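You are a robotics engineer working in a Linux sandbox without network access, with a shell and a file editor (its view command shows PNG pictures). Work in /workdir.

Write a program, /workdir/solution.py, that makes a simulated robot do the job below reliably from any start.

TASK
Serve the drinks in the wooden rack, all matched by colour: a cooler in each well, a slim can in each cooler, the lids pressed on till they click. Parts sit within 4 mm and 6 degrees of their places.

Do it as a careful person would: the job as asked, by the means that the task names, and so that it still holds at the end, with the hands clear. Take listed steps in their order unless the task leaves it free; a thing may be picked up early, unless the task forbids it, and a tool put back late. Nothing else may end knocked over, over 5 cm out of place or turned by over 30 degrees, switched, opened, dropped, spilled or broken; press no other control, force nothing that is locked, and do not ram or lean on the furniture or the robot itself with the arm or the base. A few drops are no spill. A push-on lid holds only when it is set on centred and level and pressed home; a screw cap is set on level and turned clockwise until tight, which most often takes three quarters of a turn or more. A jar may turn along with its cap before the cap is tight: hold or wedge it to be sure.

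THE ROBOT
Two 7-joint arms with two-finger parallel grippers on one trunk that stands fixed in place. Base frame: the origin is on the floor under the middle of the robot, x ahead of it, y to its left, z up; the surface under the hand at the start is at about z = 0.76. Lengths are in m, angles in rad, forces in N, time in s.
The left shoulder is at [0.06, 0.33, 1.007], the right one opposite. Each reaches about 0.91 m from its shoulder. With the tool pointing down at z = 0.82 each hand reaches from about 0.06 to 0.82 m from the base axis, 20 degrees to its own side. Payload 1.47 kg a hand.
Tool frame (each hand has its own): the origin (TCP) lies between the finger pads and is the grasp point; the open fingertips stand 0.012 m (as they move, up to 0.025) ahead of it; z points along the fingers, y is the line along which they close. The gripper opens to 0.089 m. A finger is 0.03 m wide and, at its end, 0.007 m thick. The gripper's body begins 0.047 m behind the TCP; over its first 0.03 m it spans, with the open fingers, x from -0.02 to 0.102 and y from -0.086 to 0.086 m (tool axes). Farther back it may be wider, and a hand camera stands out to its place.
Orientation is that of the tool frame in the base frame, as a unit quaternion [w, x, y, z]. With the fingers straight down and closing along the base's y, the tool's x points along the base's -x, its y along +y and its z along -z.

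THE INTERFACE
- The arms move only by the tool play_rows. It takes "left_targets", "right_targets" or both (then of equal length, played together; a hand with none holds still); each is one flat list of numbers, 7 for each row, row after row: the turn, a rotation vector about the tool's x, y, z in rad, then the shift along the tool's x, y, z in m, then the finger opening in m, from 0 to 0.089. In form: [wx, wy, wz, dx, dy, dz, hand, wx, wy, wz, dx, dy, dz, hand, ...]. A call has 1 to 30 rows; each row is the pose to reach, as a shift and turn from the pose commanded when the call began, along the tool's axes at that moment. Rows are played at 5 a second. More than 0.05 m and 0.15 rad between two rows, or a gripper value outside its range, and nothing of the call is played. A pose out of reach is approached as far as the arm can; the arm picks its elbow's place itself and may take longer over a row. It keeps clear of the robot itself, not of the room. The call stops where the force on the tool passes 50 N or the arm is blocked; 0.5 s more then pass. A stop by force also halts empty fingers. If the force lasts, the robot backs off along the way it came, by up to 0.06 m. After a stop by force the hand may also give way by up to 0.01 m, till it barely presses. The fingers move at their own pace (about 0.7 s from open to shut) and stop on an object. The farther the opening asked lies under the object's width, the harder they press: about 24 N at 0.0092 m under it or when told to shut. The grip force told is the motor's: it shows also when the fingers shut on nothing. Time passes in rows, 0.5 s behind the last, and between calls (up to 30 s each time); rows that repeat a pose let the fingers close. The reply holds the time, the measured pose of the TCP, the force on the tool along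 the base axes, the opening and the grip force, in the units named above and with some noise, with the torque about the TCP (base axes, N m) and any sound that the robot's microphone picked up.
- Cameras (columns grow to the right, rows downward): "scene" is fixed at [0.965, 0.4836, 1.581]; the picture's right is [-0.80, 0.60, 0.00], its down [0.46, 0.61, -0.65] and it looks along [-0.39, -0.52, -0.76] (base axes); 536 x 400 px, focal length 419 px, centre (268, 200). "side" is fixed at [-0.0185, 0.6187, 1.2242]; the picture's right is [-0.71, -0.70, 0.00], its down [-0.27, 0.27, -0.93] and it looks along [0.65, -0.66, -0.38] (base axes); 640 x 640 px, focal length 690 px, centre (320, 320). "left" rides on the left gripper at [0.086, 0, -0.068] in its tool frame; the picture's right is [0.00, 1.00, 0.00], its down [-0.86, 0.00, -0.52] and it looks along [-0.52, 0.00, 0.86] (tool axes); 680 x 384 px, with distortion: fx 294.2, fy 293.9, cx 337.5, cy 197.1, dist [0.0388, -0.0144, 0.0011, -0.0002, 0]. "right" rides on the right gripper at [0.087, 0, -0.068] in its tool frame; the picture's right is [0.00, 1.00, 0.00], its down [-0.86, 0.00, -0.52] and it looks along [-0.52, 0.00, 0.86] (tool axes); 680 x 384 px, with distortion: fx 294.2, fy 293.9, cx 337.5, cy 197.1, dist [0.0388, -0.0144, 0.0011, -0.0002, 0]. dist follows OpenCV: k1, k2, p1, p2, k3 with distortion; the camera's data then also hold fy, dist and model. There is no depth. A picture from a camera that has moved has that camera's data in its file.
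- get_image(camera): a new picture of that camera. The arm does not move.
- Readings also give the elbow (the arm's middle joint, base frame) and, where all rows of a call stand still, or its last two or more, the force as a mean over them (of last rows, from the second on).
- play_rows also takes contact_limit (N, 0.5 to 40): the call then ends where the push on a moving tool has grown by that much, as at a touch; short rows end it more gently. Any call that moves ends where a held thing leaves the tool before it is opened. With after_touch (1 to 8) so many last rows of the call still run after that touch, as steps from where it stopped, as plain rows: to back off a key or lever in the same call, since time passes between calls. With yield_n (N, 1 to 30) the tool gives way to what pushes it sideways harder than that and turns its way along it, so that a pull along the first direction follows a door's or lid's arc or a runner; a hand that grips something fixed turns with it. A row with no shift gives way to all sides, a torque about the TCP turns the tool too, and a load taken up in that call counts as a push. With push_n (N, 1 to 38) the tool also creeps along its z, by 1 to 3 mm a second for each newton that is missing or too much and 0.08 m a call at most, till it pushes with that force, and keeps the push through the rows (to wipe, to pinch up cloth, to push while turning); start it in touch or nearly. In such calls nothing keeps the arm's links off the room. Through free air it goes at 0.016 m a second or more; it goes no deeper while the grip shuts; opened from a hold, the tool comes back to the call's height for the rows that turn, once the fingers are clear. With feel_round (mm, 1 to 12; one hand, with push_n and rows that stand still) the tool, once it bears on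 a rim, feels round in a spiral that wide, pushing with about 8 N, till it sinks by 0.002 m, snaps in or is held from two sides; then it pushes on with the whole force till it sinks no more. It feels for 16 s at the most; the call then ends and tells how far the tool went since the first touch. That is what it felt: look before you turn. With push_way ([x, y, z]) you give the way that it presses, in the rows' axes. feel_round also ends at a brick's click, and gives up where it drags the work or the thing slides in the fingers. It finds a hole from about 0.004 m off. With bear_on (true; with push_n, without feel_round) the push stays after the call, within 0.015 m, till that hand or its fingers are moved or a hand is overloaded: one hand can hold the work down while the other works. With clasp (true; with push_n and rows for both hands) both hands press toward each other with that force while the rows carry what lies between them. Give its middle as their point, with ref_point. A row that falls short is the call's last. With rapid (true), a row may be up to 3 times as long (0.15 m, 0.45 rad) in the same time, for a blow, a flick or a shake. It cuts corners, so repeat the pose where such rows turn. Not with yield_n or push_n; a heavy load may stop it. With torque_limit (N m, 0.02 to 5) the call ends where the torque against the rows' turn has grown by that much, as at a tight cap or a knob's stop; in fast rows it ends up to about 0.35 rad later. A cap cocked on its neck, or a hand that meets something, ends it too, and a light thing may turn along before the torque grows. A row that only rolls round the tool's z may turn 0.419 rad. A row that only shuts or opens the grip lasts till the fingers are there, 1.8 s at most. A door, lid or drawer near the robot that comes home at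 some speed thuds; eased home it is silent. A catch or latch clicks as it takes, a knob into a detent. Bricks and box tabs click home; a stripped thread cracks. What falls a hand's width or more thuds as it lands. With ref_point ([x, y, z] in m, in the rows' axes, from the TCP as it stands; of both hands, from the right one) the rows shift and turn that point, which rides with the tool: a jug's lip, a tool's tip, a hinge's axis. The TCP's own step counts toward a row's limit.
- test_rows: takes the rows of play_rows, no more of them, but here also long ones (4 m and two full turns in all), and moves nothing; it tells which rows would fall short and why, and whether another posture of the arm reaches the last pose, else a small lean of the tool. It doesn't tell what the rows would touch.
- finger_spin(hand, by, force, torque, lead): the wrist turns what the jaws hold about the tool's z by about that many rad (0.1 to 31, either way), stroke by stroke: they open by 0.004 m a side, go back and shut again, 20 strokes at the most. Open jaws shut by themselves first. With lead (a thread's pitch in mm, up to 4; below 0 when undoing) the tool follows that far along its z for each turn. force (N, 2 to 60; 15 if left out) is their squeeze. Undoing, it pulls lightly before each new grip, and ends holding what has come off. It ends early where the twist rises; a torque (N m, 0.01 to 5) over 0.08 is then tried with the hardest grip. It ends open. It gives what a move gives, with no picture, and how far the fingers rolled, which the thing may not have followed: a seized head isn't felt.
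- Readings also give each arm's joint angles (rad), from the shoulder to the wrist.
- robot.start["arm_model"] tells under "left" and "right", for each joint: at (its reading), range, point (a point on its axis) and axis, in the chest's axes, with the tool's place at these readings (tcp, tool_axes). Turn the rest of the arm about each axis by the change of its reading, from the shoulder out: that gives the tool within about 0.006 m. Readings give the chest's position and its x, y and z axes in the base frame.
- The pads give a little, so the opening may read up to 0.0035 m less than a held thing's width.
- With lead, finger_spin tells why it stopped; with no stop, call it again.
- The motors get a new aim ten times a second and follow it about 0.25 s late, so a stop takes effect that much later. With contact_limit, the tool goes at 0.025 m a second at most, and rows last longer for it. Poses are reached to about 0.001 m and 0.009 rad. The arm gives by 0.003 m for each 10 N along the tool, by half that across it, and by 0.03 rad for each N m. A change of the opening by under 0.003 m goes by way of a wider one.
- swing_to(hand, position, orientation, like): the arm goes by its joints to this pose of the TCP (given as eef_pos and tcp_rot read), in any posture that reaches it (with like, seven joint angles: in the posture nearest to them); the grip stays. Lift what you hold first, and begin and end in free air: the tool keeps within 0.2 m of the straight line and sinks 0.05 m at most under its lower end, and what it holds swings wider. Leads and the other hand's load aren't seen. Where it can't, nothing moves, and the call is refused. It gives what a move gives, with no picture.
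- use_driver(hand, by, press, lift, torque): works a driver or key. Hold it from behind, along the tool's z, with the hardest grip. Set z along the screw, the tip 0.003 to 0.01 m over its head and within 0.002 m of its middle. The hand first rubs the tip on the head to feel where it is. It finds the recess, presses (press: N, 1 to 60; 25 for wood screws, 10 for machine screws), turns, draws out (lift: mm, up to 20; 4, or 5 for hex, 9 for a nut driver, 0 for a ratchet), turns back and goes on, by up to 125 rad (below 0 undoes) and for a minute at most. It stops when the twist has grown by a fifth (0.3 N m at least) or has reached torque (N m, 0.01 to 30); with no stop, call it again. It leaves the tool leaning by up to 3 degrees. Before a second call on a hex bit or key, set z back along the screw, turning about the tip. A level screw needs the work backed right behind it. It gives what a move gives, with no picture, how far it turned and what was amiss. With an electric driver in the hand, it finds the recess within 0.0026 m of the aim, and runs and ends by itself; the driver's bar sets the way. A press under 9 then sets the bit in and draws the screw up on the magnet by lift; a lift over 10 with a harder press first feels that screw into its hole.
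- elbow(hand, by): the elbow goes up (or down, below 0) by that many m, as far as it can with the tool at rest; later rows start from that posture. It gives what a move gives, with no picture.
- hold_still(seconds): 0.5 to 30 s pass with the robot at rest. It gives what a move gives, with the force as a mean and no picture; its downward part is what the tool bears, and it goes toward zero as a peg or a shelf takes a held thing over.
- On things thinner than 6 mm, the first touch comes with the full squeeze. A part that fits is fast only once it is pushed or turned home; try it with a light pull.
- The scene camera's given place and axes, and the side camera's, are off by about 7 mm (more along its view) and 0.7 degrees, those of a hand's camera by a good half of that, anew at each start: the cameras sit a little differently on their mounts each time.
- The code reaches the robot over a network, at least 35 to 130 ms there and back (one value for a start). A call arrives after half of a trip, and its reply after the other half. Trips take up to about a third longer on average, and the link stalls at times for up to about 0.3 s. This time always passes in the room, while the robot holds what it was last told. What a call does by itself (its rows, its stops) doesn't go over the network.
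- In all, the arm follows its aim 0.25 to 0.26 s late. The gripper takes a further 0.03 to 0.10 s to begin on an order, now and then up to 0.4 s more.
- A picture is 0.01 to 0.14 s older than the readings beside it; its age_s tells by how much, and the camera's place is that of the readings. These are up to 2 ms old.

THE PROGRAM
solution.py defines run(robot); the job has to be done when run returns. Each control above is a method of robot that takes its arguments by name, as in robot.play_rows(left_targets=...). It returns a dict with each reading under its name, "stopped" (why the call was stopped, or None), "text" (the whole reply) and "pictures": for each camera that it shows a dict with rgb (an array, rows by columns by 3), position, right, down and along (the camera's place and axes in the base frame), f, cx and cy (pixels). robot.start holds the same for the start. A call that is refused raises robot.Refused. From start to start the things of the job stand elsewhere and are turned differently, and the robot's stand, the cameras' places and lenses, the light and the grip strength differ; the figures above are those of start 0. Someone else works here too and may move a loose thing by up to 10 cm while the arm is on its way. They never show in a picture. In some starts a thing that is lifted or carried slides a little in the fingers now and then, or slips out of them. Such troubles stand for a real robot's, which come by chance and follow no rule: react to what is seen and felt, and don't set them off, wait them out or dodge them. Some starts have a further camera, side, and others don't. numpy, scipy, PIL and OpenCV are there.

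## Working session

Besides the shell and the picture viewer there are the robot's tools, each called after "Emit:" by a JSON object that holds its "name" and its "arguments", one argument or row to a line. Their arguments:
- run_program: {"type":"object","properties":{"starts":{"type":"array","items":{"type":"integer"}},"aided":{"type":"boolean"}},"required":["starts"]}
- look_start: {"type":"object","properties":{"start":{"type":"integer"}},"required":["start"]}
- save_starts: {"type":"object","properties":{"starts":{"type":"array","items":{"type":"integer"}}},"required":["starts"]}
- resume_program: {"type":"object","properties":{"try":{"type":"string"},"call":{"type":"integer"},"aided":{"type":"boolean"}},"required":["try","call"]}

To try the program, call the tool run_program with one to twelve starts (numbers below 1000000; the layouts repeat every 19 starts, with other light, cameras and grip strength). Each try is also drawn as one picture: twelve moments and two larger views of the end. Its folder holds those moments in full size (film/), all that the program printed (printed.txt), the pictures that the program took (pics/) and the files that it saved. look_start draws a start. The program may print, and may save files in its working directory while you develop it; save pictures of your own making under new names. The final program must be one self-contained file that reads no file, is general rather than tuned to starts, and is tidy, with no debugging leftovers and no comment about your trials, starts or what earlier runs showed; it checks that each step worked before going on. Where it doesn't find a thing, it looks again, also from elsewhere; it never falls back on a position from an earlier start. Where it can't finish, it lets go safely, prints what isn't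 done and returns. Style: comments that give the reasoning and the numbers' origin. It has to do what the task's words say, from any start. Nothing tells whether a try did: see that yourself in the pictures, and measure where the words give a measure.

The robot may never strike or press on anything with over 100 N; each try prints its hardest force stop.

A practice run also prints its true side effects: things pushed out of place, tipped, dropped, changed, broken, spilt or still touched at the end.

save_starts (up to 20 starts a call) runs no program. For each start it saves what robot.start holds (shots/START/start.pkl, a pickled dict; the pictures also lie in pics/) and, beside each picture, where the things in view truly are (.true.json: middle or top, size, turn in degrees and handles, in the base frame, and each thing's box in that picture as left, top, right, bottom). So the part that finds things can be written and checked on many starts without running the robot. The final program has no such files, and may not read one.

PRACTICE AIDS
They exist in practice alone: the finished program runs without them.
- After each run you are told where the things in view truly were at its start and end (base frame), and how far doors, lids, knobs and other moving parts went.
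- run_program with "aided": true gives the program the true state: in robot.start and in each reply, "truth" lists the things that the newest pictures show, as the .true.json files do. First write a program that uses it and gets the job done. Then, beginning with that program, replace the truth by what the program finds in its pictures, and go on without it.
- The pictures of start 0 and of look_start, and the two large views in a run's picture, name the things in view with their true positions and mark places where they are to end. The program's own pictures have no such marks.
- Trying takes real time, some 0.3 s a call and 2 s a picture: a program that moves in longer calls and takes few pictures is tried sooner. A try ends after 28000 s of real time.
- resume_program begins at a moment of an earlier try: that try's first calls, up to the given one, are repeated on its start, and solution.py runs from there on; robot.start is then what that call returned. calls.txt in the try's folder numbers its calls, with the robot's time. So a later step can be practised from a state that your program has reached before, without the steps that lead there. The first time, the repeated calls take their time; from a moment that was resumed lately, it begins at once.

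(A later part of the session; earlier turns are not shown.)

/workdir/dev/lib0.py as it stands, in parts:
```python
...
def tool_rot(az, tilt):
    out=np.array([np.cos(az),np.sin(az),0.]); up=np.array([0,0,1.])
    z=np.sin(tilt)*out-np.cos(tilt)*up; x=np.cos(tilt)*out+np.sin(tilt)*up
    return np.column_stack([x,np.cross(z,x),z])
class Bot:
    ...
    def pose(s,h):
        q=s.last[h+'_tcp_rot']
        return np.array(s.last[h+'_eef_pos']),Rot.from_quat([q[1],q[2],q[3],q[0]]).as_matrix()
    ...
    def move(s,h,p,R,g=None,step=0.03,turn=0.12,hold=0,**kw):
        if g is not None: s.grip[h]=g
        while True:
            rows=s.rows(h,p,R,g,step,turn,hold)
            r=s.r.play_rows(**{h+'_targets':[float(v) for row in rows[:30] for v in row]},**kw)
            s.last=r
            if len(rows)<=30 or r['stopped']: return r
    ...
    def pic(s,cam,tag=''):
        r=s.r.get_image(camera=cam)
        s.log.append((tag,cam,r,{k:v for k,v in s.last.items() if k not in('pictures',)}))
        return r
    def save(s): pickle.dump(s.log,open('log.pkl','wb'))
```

View /workdir/dev/a.png

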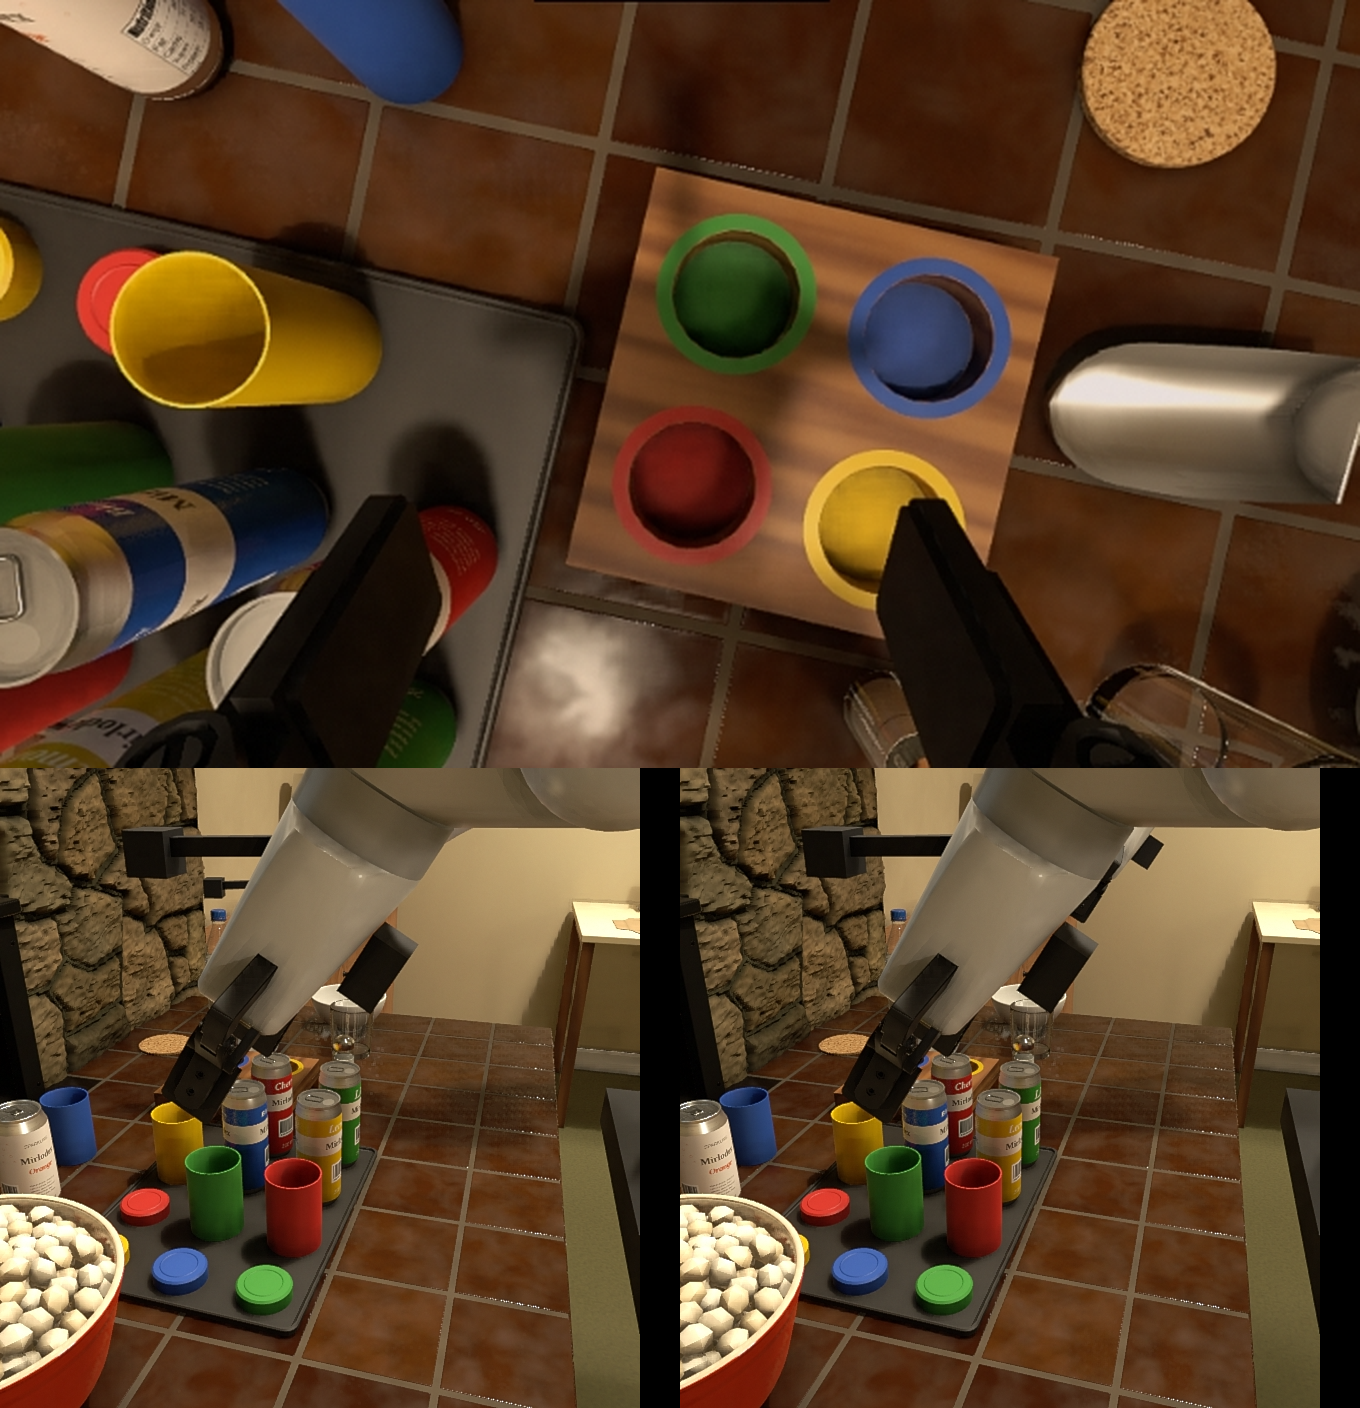

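```bash
cd /workdir; cat dev/lib0.py > solution.py; cat >> solution.py <<'E'
def run(robot):
    b=Bot(robot)
    T=np.radians(31.2)
    p,R=b.pose('right')
    b.move('right',p,tool_rot(np.pi/2,0.0))
    b.move('right',[0.40,-0.3,1.25],tool_rot(0.3,T))
    b.move('left',[0.40,0.25,1.1],tool_rot(-np.pi/2,0.0))
    b.move('left',[0.42,0.25,1.1],tool_rot(-0.5,0.6))
    b.move('left',[0.42,-0.05,1.08],tool_rot(-np.pi/2,np.pi/2))
    r=b.move('right',[0.42,-0.03,1.27],tool_rot(np.pi/2,T)); print(r['text'])
    for roll in (0,90,180):
        for g in (0.089,0.07,0.0):
            r=b.move('left',[0.42,-0.05,1.08],tool_rot(-np.pi/2,np.pi/2)@Rot.from_rotvec([0,0,np.radians(roll)]).as_matrix(),g,hold=4)
            if g==0.089 or roll!=90 or g==0: b.pic('right',f'roll{roll}_{g}')
        b.pic('scene'); b.pic('side')
    print(r['text'])
    b.save()
E
```

```text
(no output)
```

Emit:
{"name": "run_program", "arguments": {
  "starts": [3]
}}

```text
start 3: the program ran to its end; ended at 37 s after 29 calls; force stops 0; side effects: none; picture: runs/003_start3/film.png
truly, at the start (base frame, m): drinks rack middle [0.739, -0.232, 0.777], turned -91.0 degrees; red can cooler middle [0.54, 0.116, 0.809], turned -91.0 degrees; slim red can middle [0.627, -0.066, 0.832], turned -111.0 degrees; yellow can cooler middle [0.721, 0.021, 0.809], turned -91.0 degrees; slim yellow can middle [0.537, 0.026, 0.832], turned -97.0 degrees; green can cooler middle [0.632, 0.114, 0.809], turned -91.0 degrees; slim green can middle [0.535, -0.064, 0.832], turned -83.0 degrees; blue can cooler middle [0.887, 0.012, 0.804], turned 170.0 degrees; slim blue can middle [0.629, 0.024, 0.832], turned -69.0 degrees; red can lid middle [0.724, 0.111, 0.773], turned -91.0 degrees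; yellow can lid middle [0.726, 0.201, 0.773], turned -91.0 degrees; green can lid middle [0.542, 0.206, 0.773], turned -91.0 degrees; blue can lid middle [0.634, 0.204, 0.773], turned -91.0 degrees; salt shaker middle [0.59, -0.31, 0.804], turned -90.0 degrees; serving tray middle [0.631, 0.069, 0.764], turned -91.0 degrees; tumbler middle [0.61, -0.45, 0.806], turned -90.0 degrees
truly, at the end (base frame, m): drinks rack middle [0.739, -0.232, 0.777], turned -91.0 degrees; red can cooler middle [0.54, 0.116, 0.809], turned -91.0 degrees; slim red can middle [0.627, -0.066, 0.832], turned -111.0 degrees; yellow can cooler middle [0.721, 0.021, 0.809], turned -91.0 degrees; slim yellow can middle [0.537, 0.026, 0.832], turned -97.0 degrees; green can cooler middle [0.632, 0.114, 0.809], turned -91.0 degrees; slim green can middle [0.535, -0.064, 0.832], turned -83.0 degrees; blue can cooler middle [0.887, 0.012, 0.804], turned 170.0 degrees; slim blue can middle [0.629, 0.024, 0.832], turned -69.0 degrees; red can lid middle [0.724, 0.111, 0.773], turned -91.0 degrees; yellow can lid middle [0.726, 0.201, 0.773], turned -91.0 degrees; green can lid middle [0.542, 0.206, 0.773], turned -91.0 degrees; blue can lid middle [0.634, 0.204, 0.773], turned -91.0 degrees; serving tray middle [0.631, 0.069, 0.764], turned -91.0 degrees; salt shaker middle [0.59, -0.31, 0.804], turned -90.0 degrees
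truly, parts that move: orange can ring pull turns from 0 (shut) to 100 (open) degrees: -0 at the start, -0 to -0 on the way, -0 at the end
time_s: 18.4
left_eef_pos: [0.4189, -0.0493, 1.0778]
left_tcp_rot: [-0.498, -0.501, 0.502, -0.498]
left_force: [0.0, 0.3, 0.7]
left_moment: [0.04, 0.0, 0.01]
left_grip_width: 0.0889
left_finger_force: 0.0
left_joint angles: [2.173, -1.452, -1.412, 2.525, -0.016, 0.005, -1.358]
left_elbow: [0.2659, 0.5399, 1.0486]
right_eef_pos: [0.4183, -0.0283, 1.2704]
right_tcp_rot: [-0.191, 0.681, 0.681, 0.188]
right_force: [0.1, 0.6, 0.1]
right_moment: [-0.03, -0.01, -0.02]
right_grip_width: 0.0887
right_finger_force: 0.0
right_joint angles: [1.215, -0.182, -0.639, 1.475, 0.346, 1.513, -0.97]
right_elbow: [0.0863, -0.3524, 1.3011]
right joints allow a turn about the tool's z of: [4.014, -2.967]
chest position: [-0.0, 0.0002, 1.007]
chest axes: [[1.0, 0.0001, 0.0], [-0.0001, 1.0, -0.0001], [0.0, 0.0001, 1.0]]
time_s: 36.6
left_eef_pos: [0.4175, -0.0528, 1.0816]
left_tcp_rot: [0.414, 0.4, 0.584, -0.572]
left_force: [-0.6, 0.0, -0.3]
left_moment: [-0.01, -0.02, 0.02]
left_grip_width: 0.0001
left_finger_force: 22.7
left_joint angles: [2.274, -2.019, -1.428, 2.379, -1.518, 0.433, -3.053]
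left_elbow: [0.2717, 0.5009, 0.8879]
left hand out of reach, approached as far as the arm can: row 1 (row 1: joint 2, 7 at its end (1 is at the shoulder); short by 0.002 m and 0.07 rad)
right_eef_pos: [0.4185, -0.0282, 1.2711]
right_tcp_rot: [-0.191, 0.682, 0.68, 0.189]
right_force: [0.3, 0.6, 0.3]
right_moment: [0.02, -0.02, 0.01]
right_grip_width: 0.0887
right_finger_force: 0.1
right_joint angles: [1.215, -0.182, -0.637, 1.473, 0.347, 1.511, -0.969]
right_elbow: [0.0863, -0.3524, 1.3011]
left joints allow a turn about the tool's z of: [0.0, -6.283]
chest position: [-0.0, 0.0001, 1.007]
chest axes: [[1.0, 0.0, 0.0], [0.0, 1.0, 0.0], [0.0, 0.0, 1.0]]
```

```bash
cd /workdir; cat > dev/geom.py <<'E'
import pickle, numpy as np, cv2
from scipy.spatial.transform import Rotation as Rot
L=pickle.load(open('runs/003_start3/log.pkl','rb'))
def proj(c,P):
    R=np.array([c['right'],c['down'],c['along']]);Q=(P-c['position'])@R.T
    x,y=Q[:,0]/Q[:,2],Q[:,1]/Q[:,2]
    if 'dist' in c:
        k1,k2,p1,p2,k3=c['dist'];r2=x*x+y*y;g=1+k1*r2+k2*r2*r2
        x,y=x*g+2*p1*x*y+p2*(r2+2*x*x),y*g+p1*(r2+2*y*y)+2*p2*x*y
    return np.c_[c['f']*x+c['cx'],c.get('fy',c['f'])*y+c['cy']]
outs=[]
for tag,cam,r,st in L:
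    if cam!='right' or tag not in('roll0_0.089','roll0_0.07','roll0_0.0','roll90_0.089','roll90_0.0'): continue
    c=r['pictures'][cam];q=st['left_tcp_rot'];R=Rot.from_quat([q[1],q[2],q[3],q[0]]).as_matrix();p=np.array(st['left_eef_pos'])
    s=0.0004
    a=np.arange(-0.13,0.13,s);z=np.arange(0.04,-0.2,-s)
    A,Z=np.meshgrid(a,z)
    P=np.stack([A*0,A,Z],-1) if 'roll0' in tag else np.stack([A,A*0,Z],-1)
    uv=proj(c,P.reshape(-1,3)@R.T+p).reshape(*A.shape,2).astype(np.float32)
    im=cv2.remap(((c['rgb']/255.)**0.6*255).astype(np.uint8),uv[...,0],uv[...,1],cv2.INTER_CUBIC)
    for v in np.arange(-0.12,0.121,0.02):
        u=int((v+0.13)/s);cv2.line(im,(u,0),(u,999),(0,255,255) if abs(v)<1e-6 else (0,140,140),1);cv2.putText(im,f'{v*1000:.0f}',(u+2,12),0,0.4,(255,255,0))
    for v in np.arange(-0.18,0.04,0.02):
        u=int((0.04-v)/s);cv2.line(im,(0,u),(999,u),(0,255,255) if abs(v)<1e-6 else (0,140,140),1);cv2.putText(im,f'{v*1000:.0f}',(0,u-2),0,0.4,(255,255,0))
    print(tag,(c['position']-p)@R, st['left_grip_width'])
    outs.append(im)
W=np.vstack([np.hstack([outs[0],outs[1]]),np.hstack([outs[2],outs[3]])])
cv2.imwrite('dev/a.png',W[...,::-1])
E
python3 dev/geom.py
```

```text
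roll0_0.089 [ 0.29392322  0.00051228 -0.06051228] 0.0889
roll0_0.07 [ 2.93923703e-01  4.59637242e-05 -6.04111303e-02] 0.0697
roll0_0.0 [ 0.29503328  0.00267967 -0.05982033] 0.0
roll90_0.089 [ 0.00069971 -0.29450339 -0.05910339] 0.0887
roll90_0.0 [ 0.00349004 -0.29343649 -0.06196474] 0.0
```

View /workdir/dev/a.png

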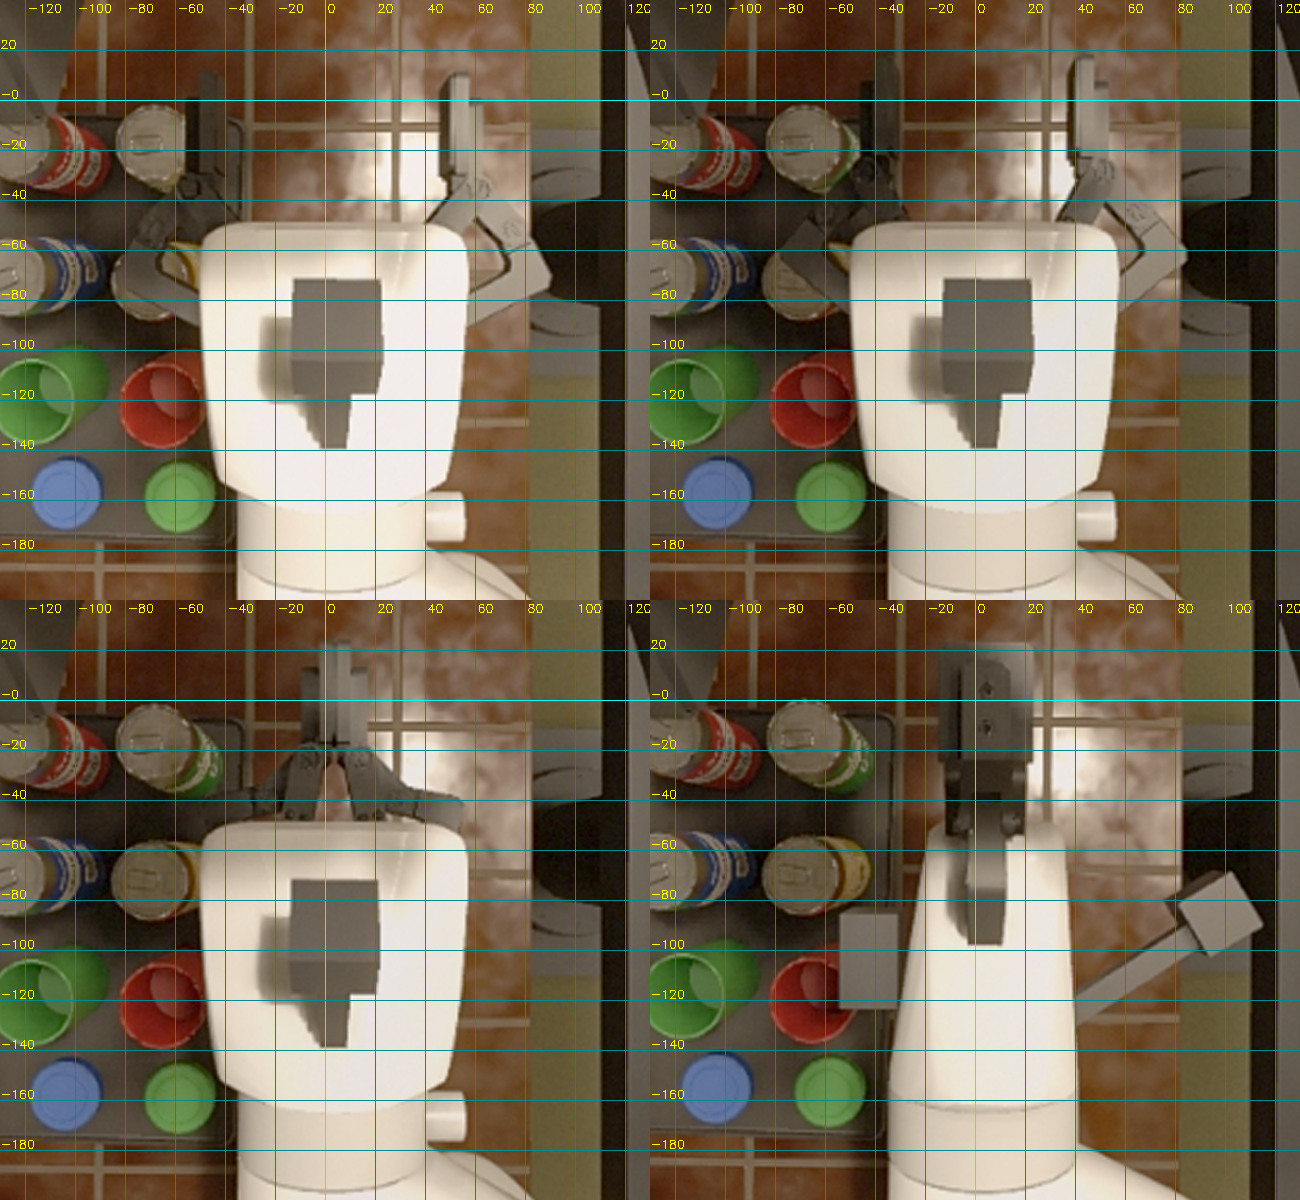

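```bash
cd /workdir; cat dev/lib0.py > solution.py; cat >> solution.py <<'E'
def run(robot):
    b=Bot(robot)
    D=np.radians
    def cam_pose(c,az,tilt):
        R=tool_rot(D(az),D(tilt)); return np.array(c)-R@np.array([0.086,0,-0.068]),R
    for h,s in (('left',1),('right',-1)):
        p,R=b.pose(h)
        b.move(h,[0.36,0.36*s,1.14],tool_rot(-s*np.pi/2,0.0),step=0.045,turn=0.14)
    for h,s in (('right',-1),('left',1)):
        for (x,y,z,az,tilt) in [(0.56,0.34,1.20,-10,31),(0.62,0.36,1.20,-10,31),(0.76,0.32,1.17,20,40),(0.74,0.25,1.17,-25,31),(0.76,0.08,1.17,-20,38),(0.70,0.05,1.18,-20,31),(0.62,0.10,1.16,-75,20),(0.56,0.08,1.20,-30,25)]:
            b.move(h,*cam_pose([x,y*s+0.04,z],az*s,tilt),step=0.045,turn=0.14,hold=1)
            b.pic(h,'survey')
            print(h,b.last[h+'_joint angles'],b.last['stopped'], 'short' in b.last['text'])
        if h=='right':
            tgt=np.array([0.75,-0.15,1.0]);R=tool_rot(0.25,D(28))
            for k in range(2):
              for i in range(4):
                b.move(h,tgt,R);p,Rm=b.pose(h);print('err',(p-tgt)*1000,Rot.from_matrix(Rm@R.T).as_rotvec()*1000)
              r=robot.hold_still(seconds=1);b.last=r;p,Rm=b.pose(h);print('held',(p-tgt)*1000)
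              tgt=tgt-[0,0,0.03]
            tgt=tgt+[0,0,0.1];b.move(h,tgt,R)
        b.move(h,[0.36,0.36*s,1.14],tool_rot(-s*0.3,0.2),step=0.045,turn=0.14)
    b.save()
E
```

```text
(no output)
```

Emit:
{"name": "run_program", "arguments": {
  "starts": [3,32,53,16],
  "aided": true
}}

```text
start 3: the program ran to its end; ended at 56 s after 47 calls; force stops 0; side effects: none; picture: runs/004_start3/film.png
truly, at the start (base frame, m): drinks rack middle [0.739, -0.232, 0.777], turned -91.0 degrees; red can cooler middle [0.54, 0.116, 0.809], turned -91.0 degrees; slim red can middle [0.627, -0.066, 0.832], turned -111.0 degrees; yellow can cooler middle [0.721, 0.021, 0.809], turned -91.0 degrees; slim yellow can middle [0.537, 0.026, 0.832], turned -97.0 degrees; green can cooler middle [0.632, 0.114, 0.809], turned -91.0 degrees; slim green can middle [0.535, -0.064, 0.832], turned -83.0 degrees; blue can cooler middle [0.887, 0.012, 0.804], turned 170.0 degrees; slim blue can middle [0.629, 0.024, 0.832], turned -69.0 degrees; red can lid middle [0.724, 0.111, 0.773], turned -91.0 degrees; yellow can lid middle [0.726, 0.201, 0.773], turned -91.0 degrees; green can lid middle [0.542, 0.206, 0.773], turned -91.0 degrees; blue can lid middle [0.634, 0.204, 0.773], turned -91.0 degrees; salt shaker middle [0.59, -0.31, 0.804], turned -90.0 degrees; serving tray middle [0.631, 0.069, 0.764], turned -91.0 degrees; tumbler middle [0.61, -0.45, 0.806], turned -90.0 degrees
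truly, at the end (base frame, m): drinks rack middle [0.739, -0.232, 0.777], turned -91.0 degrees; red can cooler middle [0.54, 0.116, 0.809], turned -91.0 degrees; slim red can middle [0.627, -0.066, 0.832], turned -111.0 degrees; yellow can cooler middle [0.721, 0.021, 0.809], turned -91.0 degrees; slim yellow can middle [0.537, 0.026, 0.832], turned -97.0 degrees; green can cooler middle [0.632, 0.114, 0.809], turned -91.0 degrees; slim green can middle [0.535, -0.064, 0.832], turned -83.0 degrees; blue can cooler middle [0.887, 0.012, 0.804], turned 170.0 degrees; slim blue can middle [0.629, 0.024, 0.832], turned -69.0 degrees; red can lid middle [0.724, 0.111, 0.773], turned -91.0 degrees; yellow can lid middle [0.726, 0.201, 0.773], turned -91.0 degrees; green can lid middle [0.542, 0.206, 0.773], turned -91.0 degrees; blue can lid middle [0.634, 0.204, 0.773], turned -91.0 degrees; salt shaker middle [0.59, -0.31, 0.804], turned -90.0 degrees; tumbler middle [0.61, -0.45, 0.806], turned -90.0 degrees
truly, parts that move: orange can ring pull turns from 0 (shut) to 100 (open) degrees: -0 at the start, -0 to -0 on the way, -0 at the end; tracking knob turns from -90 (shut) to 90 (open) degrees: -0 at the start, -0 to -0 on the way, -0 at the end; cassette slot flap turns from 0 (shut) to 90 (open) degrees: -0 at the start, -0 to -0 on the way, -0 at the end
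right [0.461, -0.489, -0.367, 2.307, -0.183, 0.763, 0.007] None False
right [0.517, -0.258, -0.489, 2.114, -0.056, 0.724, -0.14] None False
right [0.583, 0.309, -0.504, 1.689, -0.302, 0.576, 0.707] None False
right [0.258, 0.223, -0.159, 1.672, 0.302, 0.749, -0.496] None False
right [0.539, 0.435, -0.166, 1.484, 0.051, 0.569, 0.028] None False
right [0.634, 0.29, -0.176, 1.578, -0.031, 0.735, 0.145] None False
right [0.298, 0.229, -0.038, 1.541, 0.337, 1.215, -1.14] None False
right [0.426, -0.155, 0.096, 1.979, 0.014, 0.88, -0.009] None False
err [ 1.3 -2.2 -1.4] [0.128  8.0451 2.5614]
err [-1.4  0.   1.1] [ 4.2196 -5.1331 -7.4856]
err [ 0.3  0.9 -0.4] [-7.0913  3.2226  0.5192]
err [-0.7  0.5  0.7] [ 4.0461 -3.6904  0.9948]
held [-0.8  0.5 -0.3]
err [-0.3  1.4  1.1] [1.0921 4.2509 0.514 ]
err [ 0.4 -0.6 -0.9] [1.0921 4.2509 0.514 ]
err [ 0.3 -1.  -0.4] [-5.8197 -6.885   0.4594]
err [-0.1  0.  -0.3] [ 4.0461 -3.6904  0.9948]
held [-0.1  0.1 -0.3]
left [0.391, -0.482, -0.49, 2.276, -0.103, 0.777, -0.227] None False
left [0.468, -0.262, -0.611, 2.094, 0.028, 0.749, -0.358] None False
left [0.545, 0.304, -0.602, 1.728, -0.131, 0.504, 0.464] None False
left [0.209, 0.223, -0.26, 1.672, 0.41, 0.798, -0.689] None False
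left [0.471, 0.34, -0.216, 1.611, 0.209, 0.543, -0.199] None False
left [0.576, 0.188, -0.236, 1.716, 0.063, 0.702, -0.033] None False
left [0.3, 0.155, -0.206, 1.632, 0.379, 1.251, -1.311] None False
left [0.424, -0.278, -0.052, 2.1, 0.065, 0.887, -0.185] None False

start 32: the program ran to its end; ended at 55 s after 47 calls; force stops 0; side effects: none; picture: runs/004_start32/film.png
truly, at the start (base frame, m): drinks rack middle [0.745, -0.182, 0.777], turned -90.0 degrees; red can cooler middle [0.552, 0.163, 0.809], turned -91.0 degrees; slim red can middle [0.615, -0.004, 0.832], turned 90.0 degrees; yellow can cooler middle [0.843, -0.015, 0.804], turned -19.0 degrees; slim yellow can middle [0.55, 0.073, 0.832], turned -97.0 degrees; green can cooler middle [0.644, 0.162, 0.809], turned -91.0 degrees; slim green can middle [0.531, -0.026, 0.832], turned 134.0 degrees; blue can cooler middle [0.733, -0.019, 0.809], turned -91.0 degrees; slim blue can middle [0.678, 0.084, 0.832], turned 88.0 degrees; red can lid middle [0.719, 0.171, 0.773], turned -84.0 degrees; yellow can lid middle [0.737, 0.251, 0.773], turned -91.0 degrees; green can lid middle [0.553, 0.253, 0.773], turned -91.0 degrees; blue can lid middle [0.658, 0.248, 0.773], turned -1.0 degrees; salt shaker middle [0.59, -0.26, 0.804], turned -90.0 degrees
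truly, at the end (base frame, m): drinks rack middle [0.745, -0.182, 0.777], turned -90.0 degrees; red can cooler middle [0.552, 0.163, 0.809], turned -91.0 degrees; slim red can middle [0.615, -0.004, 0.832], turned 90.0 degrees; yellow can cooler middle [0.843, -0.015, 0.804], turned -19.0 degrees; slim yellow can middle [0.55, 0.073, 0.832], turned -97.0 degrees; green can cooler middle [0.644, 0.162, 0.809], turned -91.0 degrees; slim green can middle [0.531, -0.026, 0.832], turned 134.0 degrees; blue can cooler middle [0.733, -0.019, 0.809], turned -91.0 degrees; slim blue can middle [0.678, 0.084, 0.832], turned 88.0 degrees; red can lid middle [0.719, 0.171, 0.773], turned -84.0 degrees; yellow can lid middle [0.737, 0.251, 0.773], turned -91.0 degrees; green can lid middle [0.553, 0.253, 0.773], turned -91.0 degrees; blue can lid middle [0.658, 0.248, 0.773], turned -1.0 degrees; salt shaker middle [0.59, -0.26, 0.804], turned -90.0 degrees; tumbler middle [0.61, -0.4, 0.806], turned -90.0 degrees
truly, parts that move: orange can ring pull turns from 0 (shut) to 100 (open) degrees: -0 at the start, -0 to -0 on the way, -0 at the end; key lock switch slides from 0 (shut) to 7 (open) mm: 0 at the start, 0 to 0 on the way, 0 at the end; tracking knob turns from -90 (shut) to 90 (open) degrees: -0 at the start, -0 to -0 on the way, -0 at the end
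right [0.274, -0.461, -0.215, 2.306, -0.054, 0.757, -0.089] None False
right [0.305, -0.243, -0.297, 2.124, 0.035, 0.712, -0.197] None False
right [0.333, 0.283, -0.211, 1.679, -0.454, 0.607, 0.796] None False
right [0.023, 0.227, 0.105, 1.676, 0.211, 0.724, -0.44] None False
right [0.354, 0.447, 0.056, 1.45, -0.098, 0.586, 0.113] None False
right [0.433, 0.284, 0.066, 1.578, -0.138, 0.745, 0.211] None False
right [0.093, 0.216, 0.195, 1.571, 0.279, 1.19, -1.107] None False
right [0.192, -0.161, 0.309, 1.974, 0.07, 0.885, -0.051] None False
err [-2.4 -1.4 -2.8] [-0.8976  8.3982 -2.0126]
err [ 0.1 -0.3  0.6] [ 6.4526 -3.3884 -0.4509]
err [0.2 0.6 1. ] [-2.2746 -0.0847 -0.5668]
err [-0.6  1.1  0.2] [-2.0323 -2.0092 -0.6269]
held [-0.6  1.1 -0.1]
err [-0.8 -1.  -0.8] [-2.0323 -2.0092 -0.6269]
err [-0.4  0.7 -0.5] [-2.0323 -2.0092 -0.6269]
err [1.2 0.4 0.8] [9.5152 3.3526 0.4484]
err [ 0.5 -0.7 -0.5] [-1.9739 -2.4914 -0.3855]
held [ 0.4 -0.5 -0.4]
left [0.099, -0.438, -0.251, 2.276, 0.087, 0.778, -0.368] None False
left [0.138, -0.215, -0.314, 2.079, 0.168, 0.766, -0.457] None False
left [0.222, 0.283, -0.244, 1.71, -0.326, 0.517, 0.595] None False
left [-0.08, 0.199, 0.065, 1.698, 0.311, 0.777, -0.63] None False
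left [0.216, 0.346, 0.075, 1.595, 0.044, 0.545, -0.101] None False
left [0.291, 0.166, 0.073, 1.733, -0.03, 0.702, 0.024] None False
left [0.037, 0.159, 0.089, 1.628, 0.326, 1.234, -1.274] None False
left [0.087, -0.279, 0.239, 2.089, 0.182, 0.895, -0.269] None False

start 53: the program ran to its end; ended at 59 s after 47 calls; force stops 0; side effects: none; picture: runs/004_start53/film.png
truly, at the start (base frame, m): drinks rack middle [0.745, -0.13, 0.777], turned -90.0 degrees; red can cooler middle [0.563, 0.278, 0.809], turned 117.0 degrees; slim red can middle [0.655, 0.025, 0.832], turned -110.0 degrees; yellow can cooler middle [0.747, 0.115, 0.809], turned -90.0 degrees; slim yellow can middle [0.578, 0.141, 0.832], turned -171.0 degrees; green can cooler middle [0.655, 0.205, 0.809], turned -90.0 degrees; slim green can middle [0.562, 0.043, 0.832], turned 18.0 degrees; blue can cooler middle [0.747, 0.025, 0.809], turned -90.0 degrees; slim blue can middle [0.655, 0.115, 0.832], turned -68.0 degrees; red can lid middle [0.747, 0.205, 0.773], turned -90.0 degrees; yellow can lid middle [0.747, 0.295, 0.773], turned -90.0 degrees; green can lid middle [0.541, 0.43, 0.768], turned 113.0 degrees; blue can lid middle [0.655, 0.295, 0.773], turned -90.0 degrees; salt shaker middle [0.59, -0.21, 0.804], turned -90.0 degrees; tumbler middle [0.61, -0.35, 0.806], turned -90.0 degrees
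truly, at the end (base frame, m): drinks rack middle [0.745, -0.13, 0.777], turned -90.0 degrees; red can cooler middle [0.563, 0.278, 0.809], turned 117.0 degrees; slim red can middle [0.655, 0.025, 0.832], turned -110.0 degrees; yellow can cooler middle [0.747, 0.115, 0.809], turned -90.0 degrees; slim yellow can middle [0.578, 0.141, 0.832], turned -171.0 degrees; green can cooler middle [0.655, 0.205, 0.809], turned -90.0 degrees; slim green can middle [0.562, 0.043, 0.832], turned 18.0 degrees; blue can cooler middle [0.747, 0.025, 0.809], turned -90.0 degrees; slim blue can middle [0.655, 0.115, 0.832], turned -68.0 degrees; red can lid middle [0.747, 0.205, 0.773], turned -90.0 degrees; yellow can lid middle [0.747, 0.295, 0.773], turned -90.0 degrees; green can lid middle [0.541, 0.43, 0.768], turned 113.0 degrees; blue can lid middle [0.655, 0.295, 0.773], turned -90.0 degrees; tumbler middle [0.61, -0.35, 0.806], turned -90.0 degrees; salt shaker middle [0.59, -0.21, 0.804], turned -90.0 degrees
truly, parts that move: orange can ring pull turns from 0 (shut) to 100 (open) degrees: -0 at the start, -0 to -0 on the way, -0 at the end; cassette slot flap turns from 0 (shut) to 90 (open) degrees: -0 at the start, -0 to -0 on the way, -0 at the end; repeat switch slides from 0 (shut) to 7 (open) mm: 0 at the start, 0 to 0 on the way, 0 at the end
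right [0.464, -0.478, -0.375, 2.304, -0.183, 0.75, 0.0] None False
right [0.52, -0.276, -0.494, 2.124, -0.058, 0.731, -0.141] None False
right [0.581, 0.319, -0.494, 1.672, -0.318, 0.585, 0.721] None False
right [0.248, 0.22, -0.147, 1.684, 0.297, 0.735, -0.489] None False
right [0.52, 0.44, -0.15, 1.466, 0.056, 0.581, 0.024] None False
right [0.63, 0.295, -0.162, 1.564, -0.042, 0.752, 0.157] None False
right [0.288, 0.215, -0.033, 1.567, 0.339, 1.201, -1.15] None False
right [0.408, -0.157, 0.11, 1.981, 0.021, 0.88, -0.012] None False
err [-0.4  0.1 -1.9] [ 1.5724  4.3118 -1.412 ]
err [-0.6  0.1  0.4] [-2.6922 -8.4475 -2.9715]
err [ 0.9 -0.3  0. ] [1.5768 4.3102 6.7689]
err [-0.6 -0.2  1.1] [ 1.5724  4.3118 -1.412 ]
held [-0.6 -0.2  1. ]
err [ 0.5 -0.6 -0.7] [-6.125  -0.5685 -1.5268]
err [0.1 0.3 0.2] [ 6.693  -5.3131 -0.5111]
err [0.3 0.5 0.7] [ 2.0555  0.4594 -1.532 ]
err [ 0.3 -0.2 -0.9] [-6.125  -0.5685 -1.5268]
held [ 0.4 -0.4 -0.6]
left [0.098, -0.442, -0.248, 2.29, 0.098, 0.764, -0.384] None False
left [0.126, -0.218, -0.305, 2.089, 0.166, 0.759, -0.452] None False
left [0.204, 0.265, -0.22, 1.717, -0.34, 0.529, 0.6] None False
left [-0.099, 0.216, 0.084, 1.676, 0.302, 0.78, -0.625] None False
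left [0.211, 0.346, 0.082, 1.604, 0.028, 0.534, -0.086] None False
left [0.281, 0.176, 0.086, 1.728, -0.031, 0.691, 0.03] None False
left [0.016, 0.159, 0.108, 1.618, 0.325, 1.246, -1.278] None False
left [0.068, -0.286, 0.26, 2.091, 0.183, 0.906, -0.272] None False

start 16: the program ran to its end; ended at 55 s after 47 calls; force stops 0; side effects: none; picture: runs/004_start16/film.png
truly, at the start (base frame, m): drinks rack middle [0.743, -0.184, 0.777], turned -94.0 degrees; red can cooler middle [0.549, 0.162, 0.809], turned -90.0 degrees; slim red can middle [0.641, -0.018, 0.832], turned -110.0 degrees; yellow can cooler middle [0.733, 0.072, 0.809], turned -90.0 degrees; slim yellow can middle [0.541, 0.058, 0.832], turned -5.0 degrees; green can cooler middle [0.641, 0.162, 0.809], turned -90.0 degrees; slim green can middle [0.556, -0.025, 0.832], turned 89.0 degrees; blue can cooler middle [0.733, -0.018, 0.809], turned -90.0 degrees; slim blue can middle [0.641, 0.072, 0.832], turned -68.0 degrees; red can lid middle [0.733, 0.162, 0.773], turned -90.0 degrees; yellow can lid middle [0.733, 0.252, 0.773], turned -90.0 degrees; green can lid middle [0.549, 0.252, 0.773], turned -90.0 degrees; blue can lid middle [0.641, 0.252, 0.773], turned -90.0 degrees; salt shaker middle [0.59, -0.26, 0.804], turned -90.0 degrees; serving tray middle [0.641, 0.117, 0.764], turned -90.0 degrees; tumbler middle [0.61, -0.4, 0.806], turned -90.0 degrees
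truly, at the end (base frame, m): drinks rack middle [0.743, -0.184, 0.777], turned -94.0 degrees; red can cooler middle [0.549, 0.162, 0.809], turned -90.0 degrees; slim red can middle [0.641, -0.018, 0.832], turned -110.0 degrees; yellow can cooler middle [0.733, 0.072, 0.809], turned -90.0 degrees; slim yellow can middle [0.541, 0.058, 0.832], turned -5.0 degrees; green can cooler middle [0.641, 0.162, 0.809], turned -90.0 degrees; slim green can middle [0.556, -0.025, 0.832], turned 89.0 degrees; blue can cooler middle [0.733, -0.018, 0.809], turned -90.0 degrees; slim blue can middle [0.641, 0.072, 0.832], turned -68.0 degrees; red can lid middle [0.733, 0.162, 0.773], turned -90.0 degrees; yellow can lid middle [0.733, 0.252, 0.773], turned -90.0 degrees; green can lid middle [0.549, 0.252, 0.773], turned -90.0 degrees; blue can lid middle [0.641, 0.252, 0.773], turned -90.0 degrees; salt shaker middle [0.59, -0.26, 0.804], turned -90.0 degrees; tumbler middle [0.61, -0.4, 0.806], turned -90.0 degrees
truly, parts that move: orange can ring pull turns from 0 (shut) to 100 (open) degrees: -0 at the start, -0 to -0 on the way, -0 at the end; sound switch slides from 0 (shut) to 7 (open) mm: 0 at the start, 0 to 0 on the way, 0 at the end; repeat switch slides from 0 (shut) to 7 (open) mm: 0 at the start, 0 to 0 on the way, 0 at the end; cassette slot flap turns from 0 (shut) to 90 (open) degrees: -0 at the start, -0 to -0 on the way, -0 at the end
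right [0.466, -0.482, -0.377, 2.3, -0.175, 0.763, -0.003] None False
right [0.511, -0.272, -0.485, 2.126, -0.066, 0.723, -0.127] None False
right [0.576, 0.312, -0.489, 1.684, -0.307, 0.574, 0.705] None False
right [0.248, 0.225, -0.145, 1.676, 0.291, 0.738, -0.487] None False
right [0.522, 0.442, -0.152, 1.466, 0.054, 0.581, 0.024] None False
right [0.623, 0.298, -0.161, 1.56, -0.028, 0.749, 0.148] None False
right [0.293, 0.215, -0.033, 1.562, 0.33, 1.206, -1.147] None False
right [0.41, -0.162, 0.108, 1.988, 0.026, 0.876, -0.012] None False
err [-0.6 -0.3  0.6] [-0.5916  2.0827 -0.0265]
err [ 0.7  0.3 -0.4] [-0.5916  2.0827 -0.0265]
err [0.  0.2 0.1] [-5.0971 -8.749  -1.5261]
err [-0.2 -0.9  0.2] [ 1.2692  6.7132 -1.5925]
held [-0.1 -0.5  0.6]
err [ 0.3  0.7 -0.1] [-0.3496  0.1572 -0.0868]
err [-0.1 -0.8 -0.2] [-1.5526 -1.9491 -2.5518]
err [0.3 0.5 0.1] [-1.9739 -2.4914 -0.3855]
err [-0.6 -0.9 -0.5] [6.4545 0.5245 5.9283]
held [-0.6 -0.5 -0.3]
left [-0.017, -0.428, -0.147, 2.278, 0.159, 0.782, -0.421] None False
left [0.009, -0.206, -0.197, 2.082, 0.218, 0.764, -0.494] None False
left [0.101, 0.253, -0.105, 1.726, -0.408, 0.536, 0.646] None False
left [-0.202, 0.222, 0.199, 1.681, 0.265, 0.766, -0.602] None False
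left [0.126, 0.34, 0.182, 1.614, -0.03, 0.532, -0.052] None False
left [0.185, 0.18, 0.19, 1.723, -0.061, 0.702, 0.047] None False
left [-0.084, 0.166, 0.22, 1.621, 0.309, 1.236, -1.262] None False
left [-0.042, -0.291, 0.353, 2.086, 0.227, 0.915, -0.305] None False
```

```bash
cd /workdir; cat > dev/mont.py <<'E'
import pickle, sys, numpy as np, cv2
L=pickle.load(open(sys.argv[1],'rb'))
ims=[r['pictures'][cam]['rgb'] for tag,cam,r,st in L][int(sys.argv[2]):int(sys.argv[3])]
while len(ims)%2: ims.append(ims[0]*0)
W=np.vstack([np.hstack(ims[i:i+2]) for i in range(0,len(ims),2)])
cv2.imwrite('dev/a.png',W[...,::-1])
E
python3 dev/mont.py runs/004_start32/log.pkl 4 12
```

```text
(no output)
```

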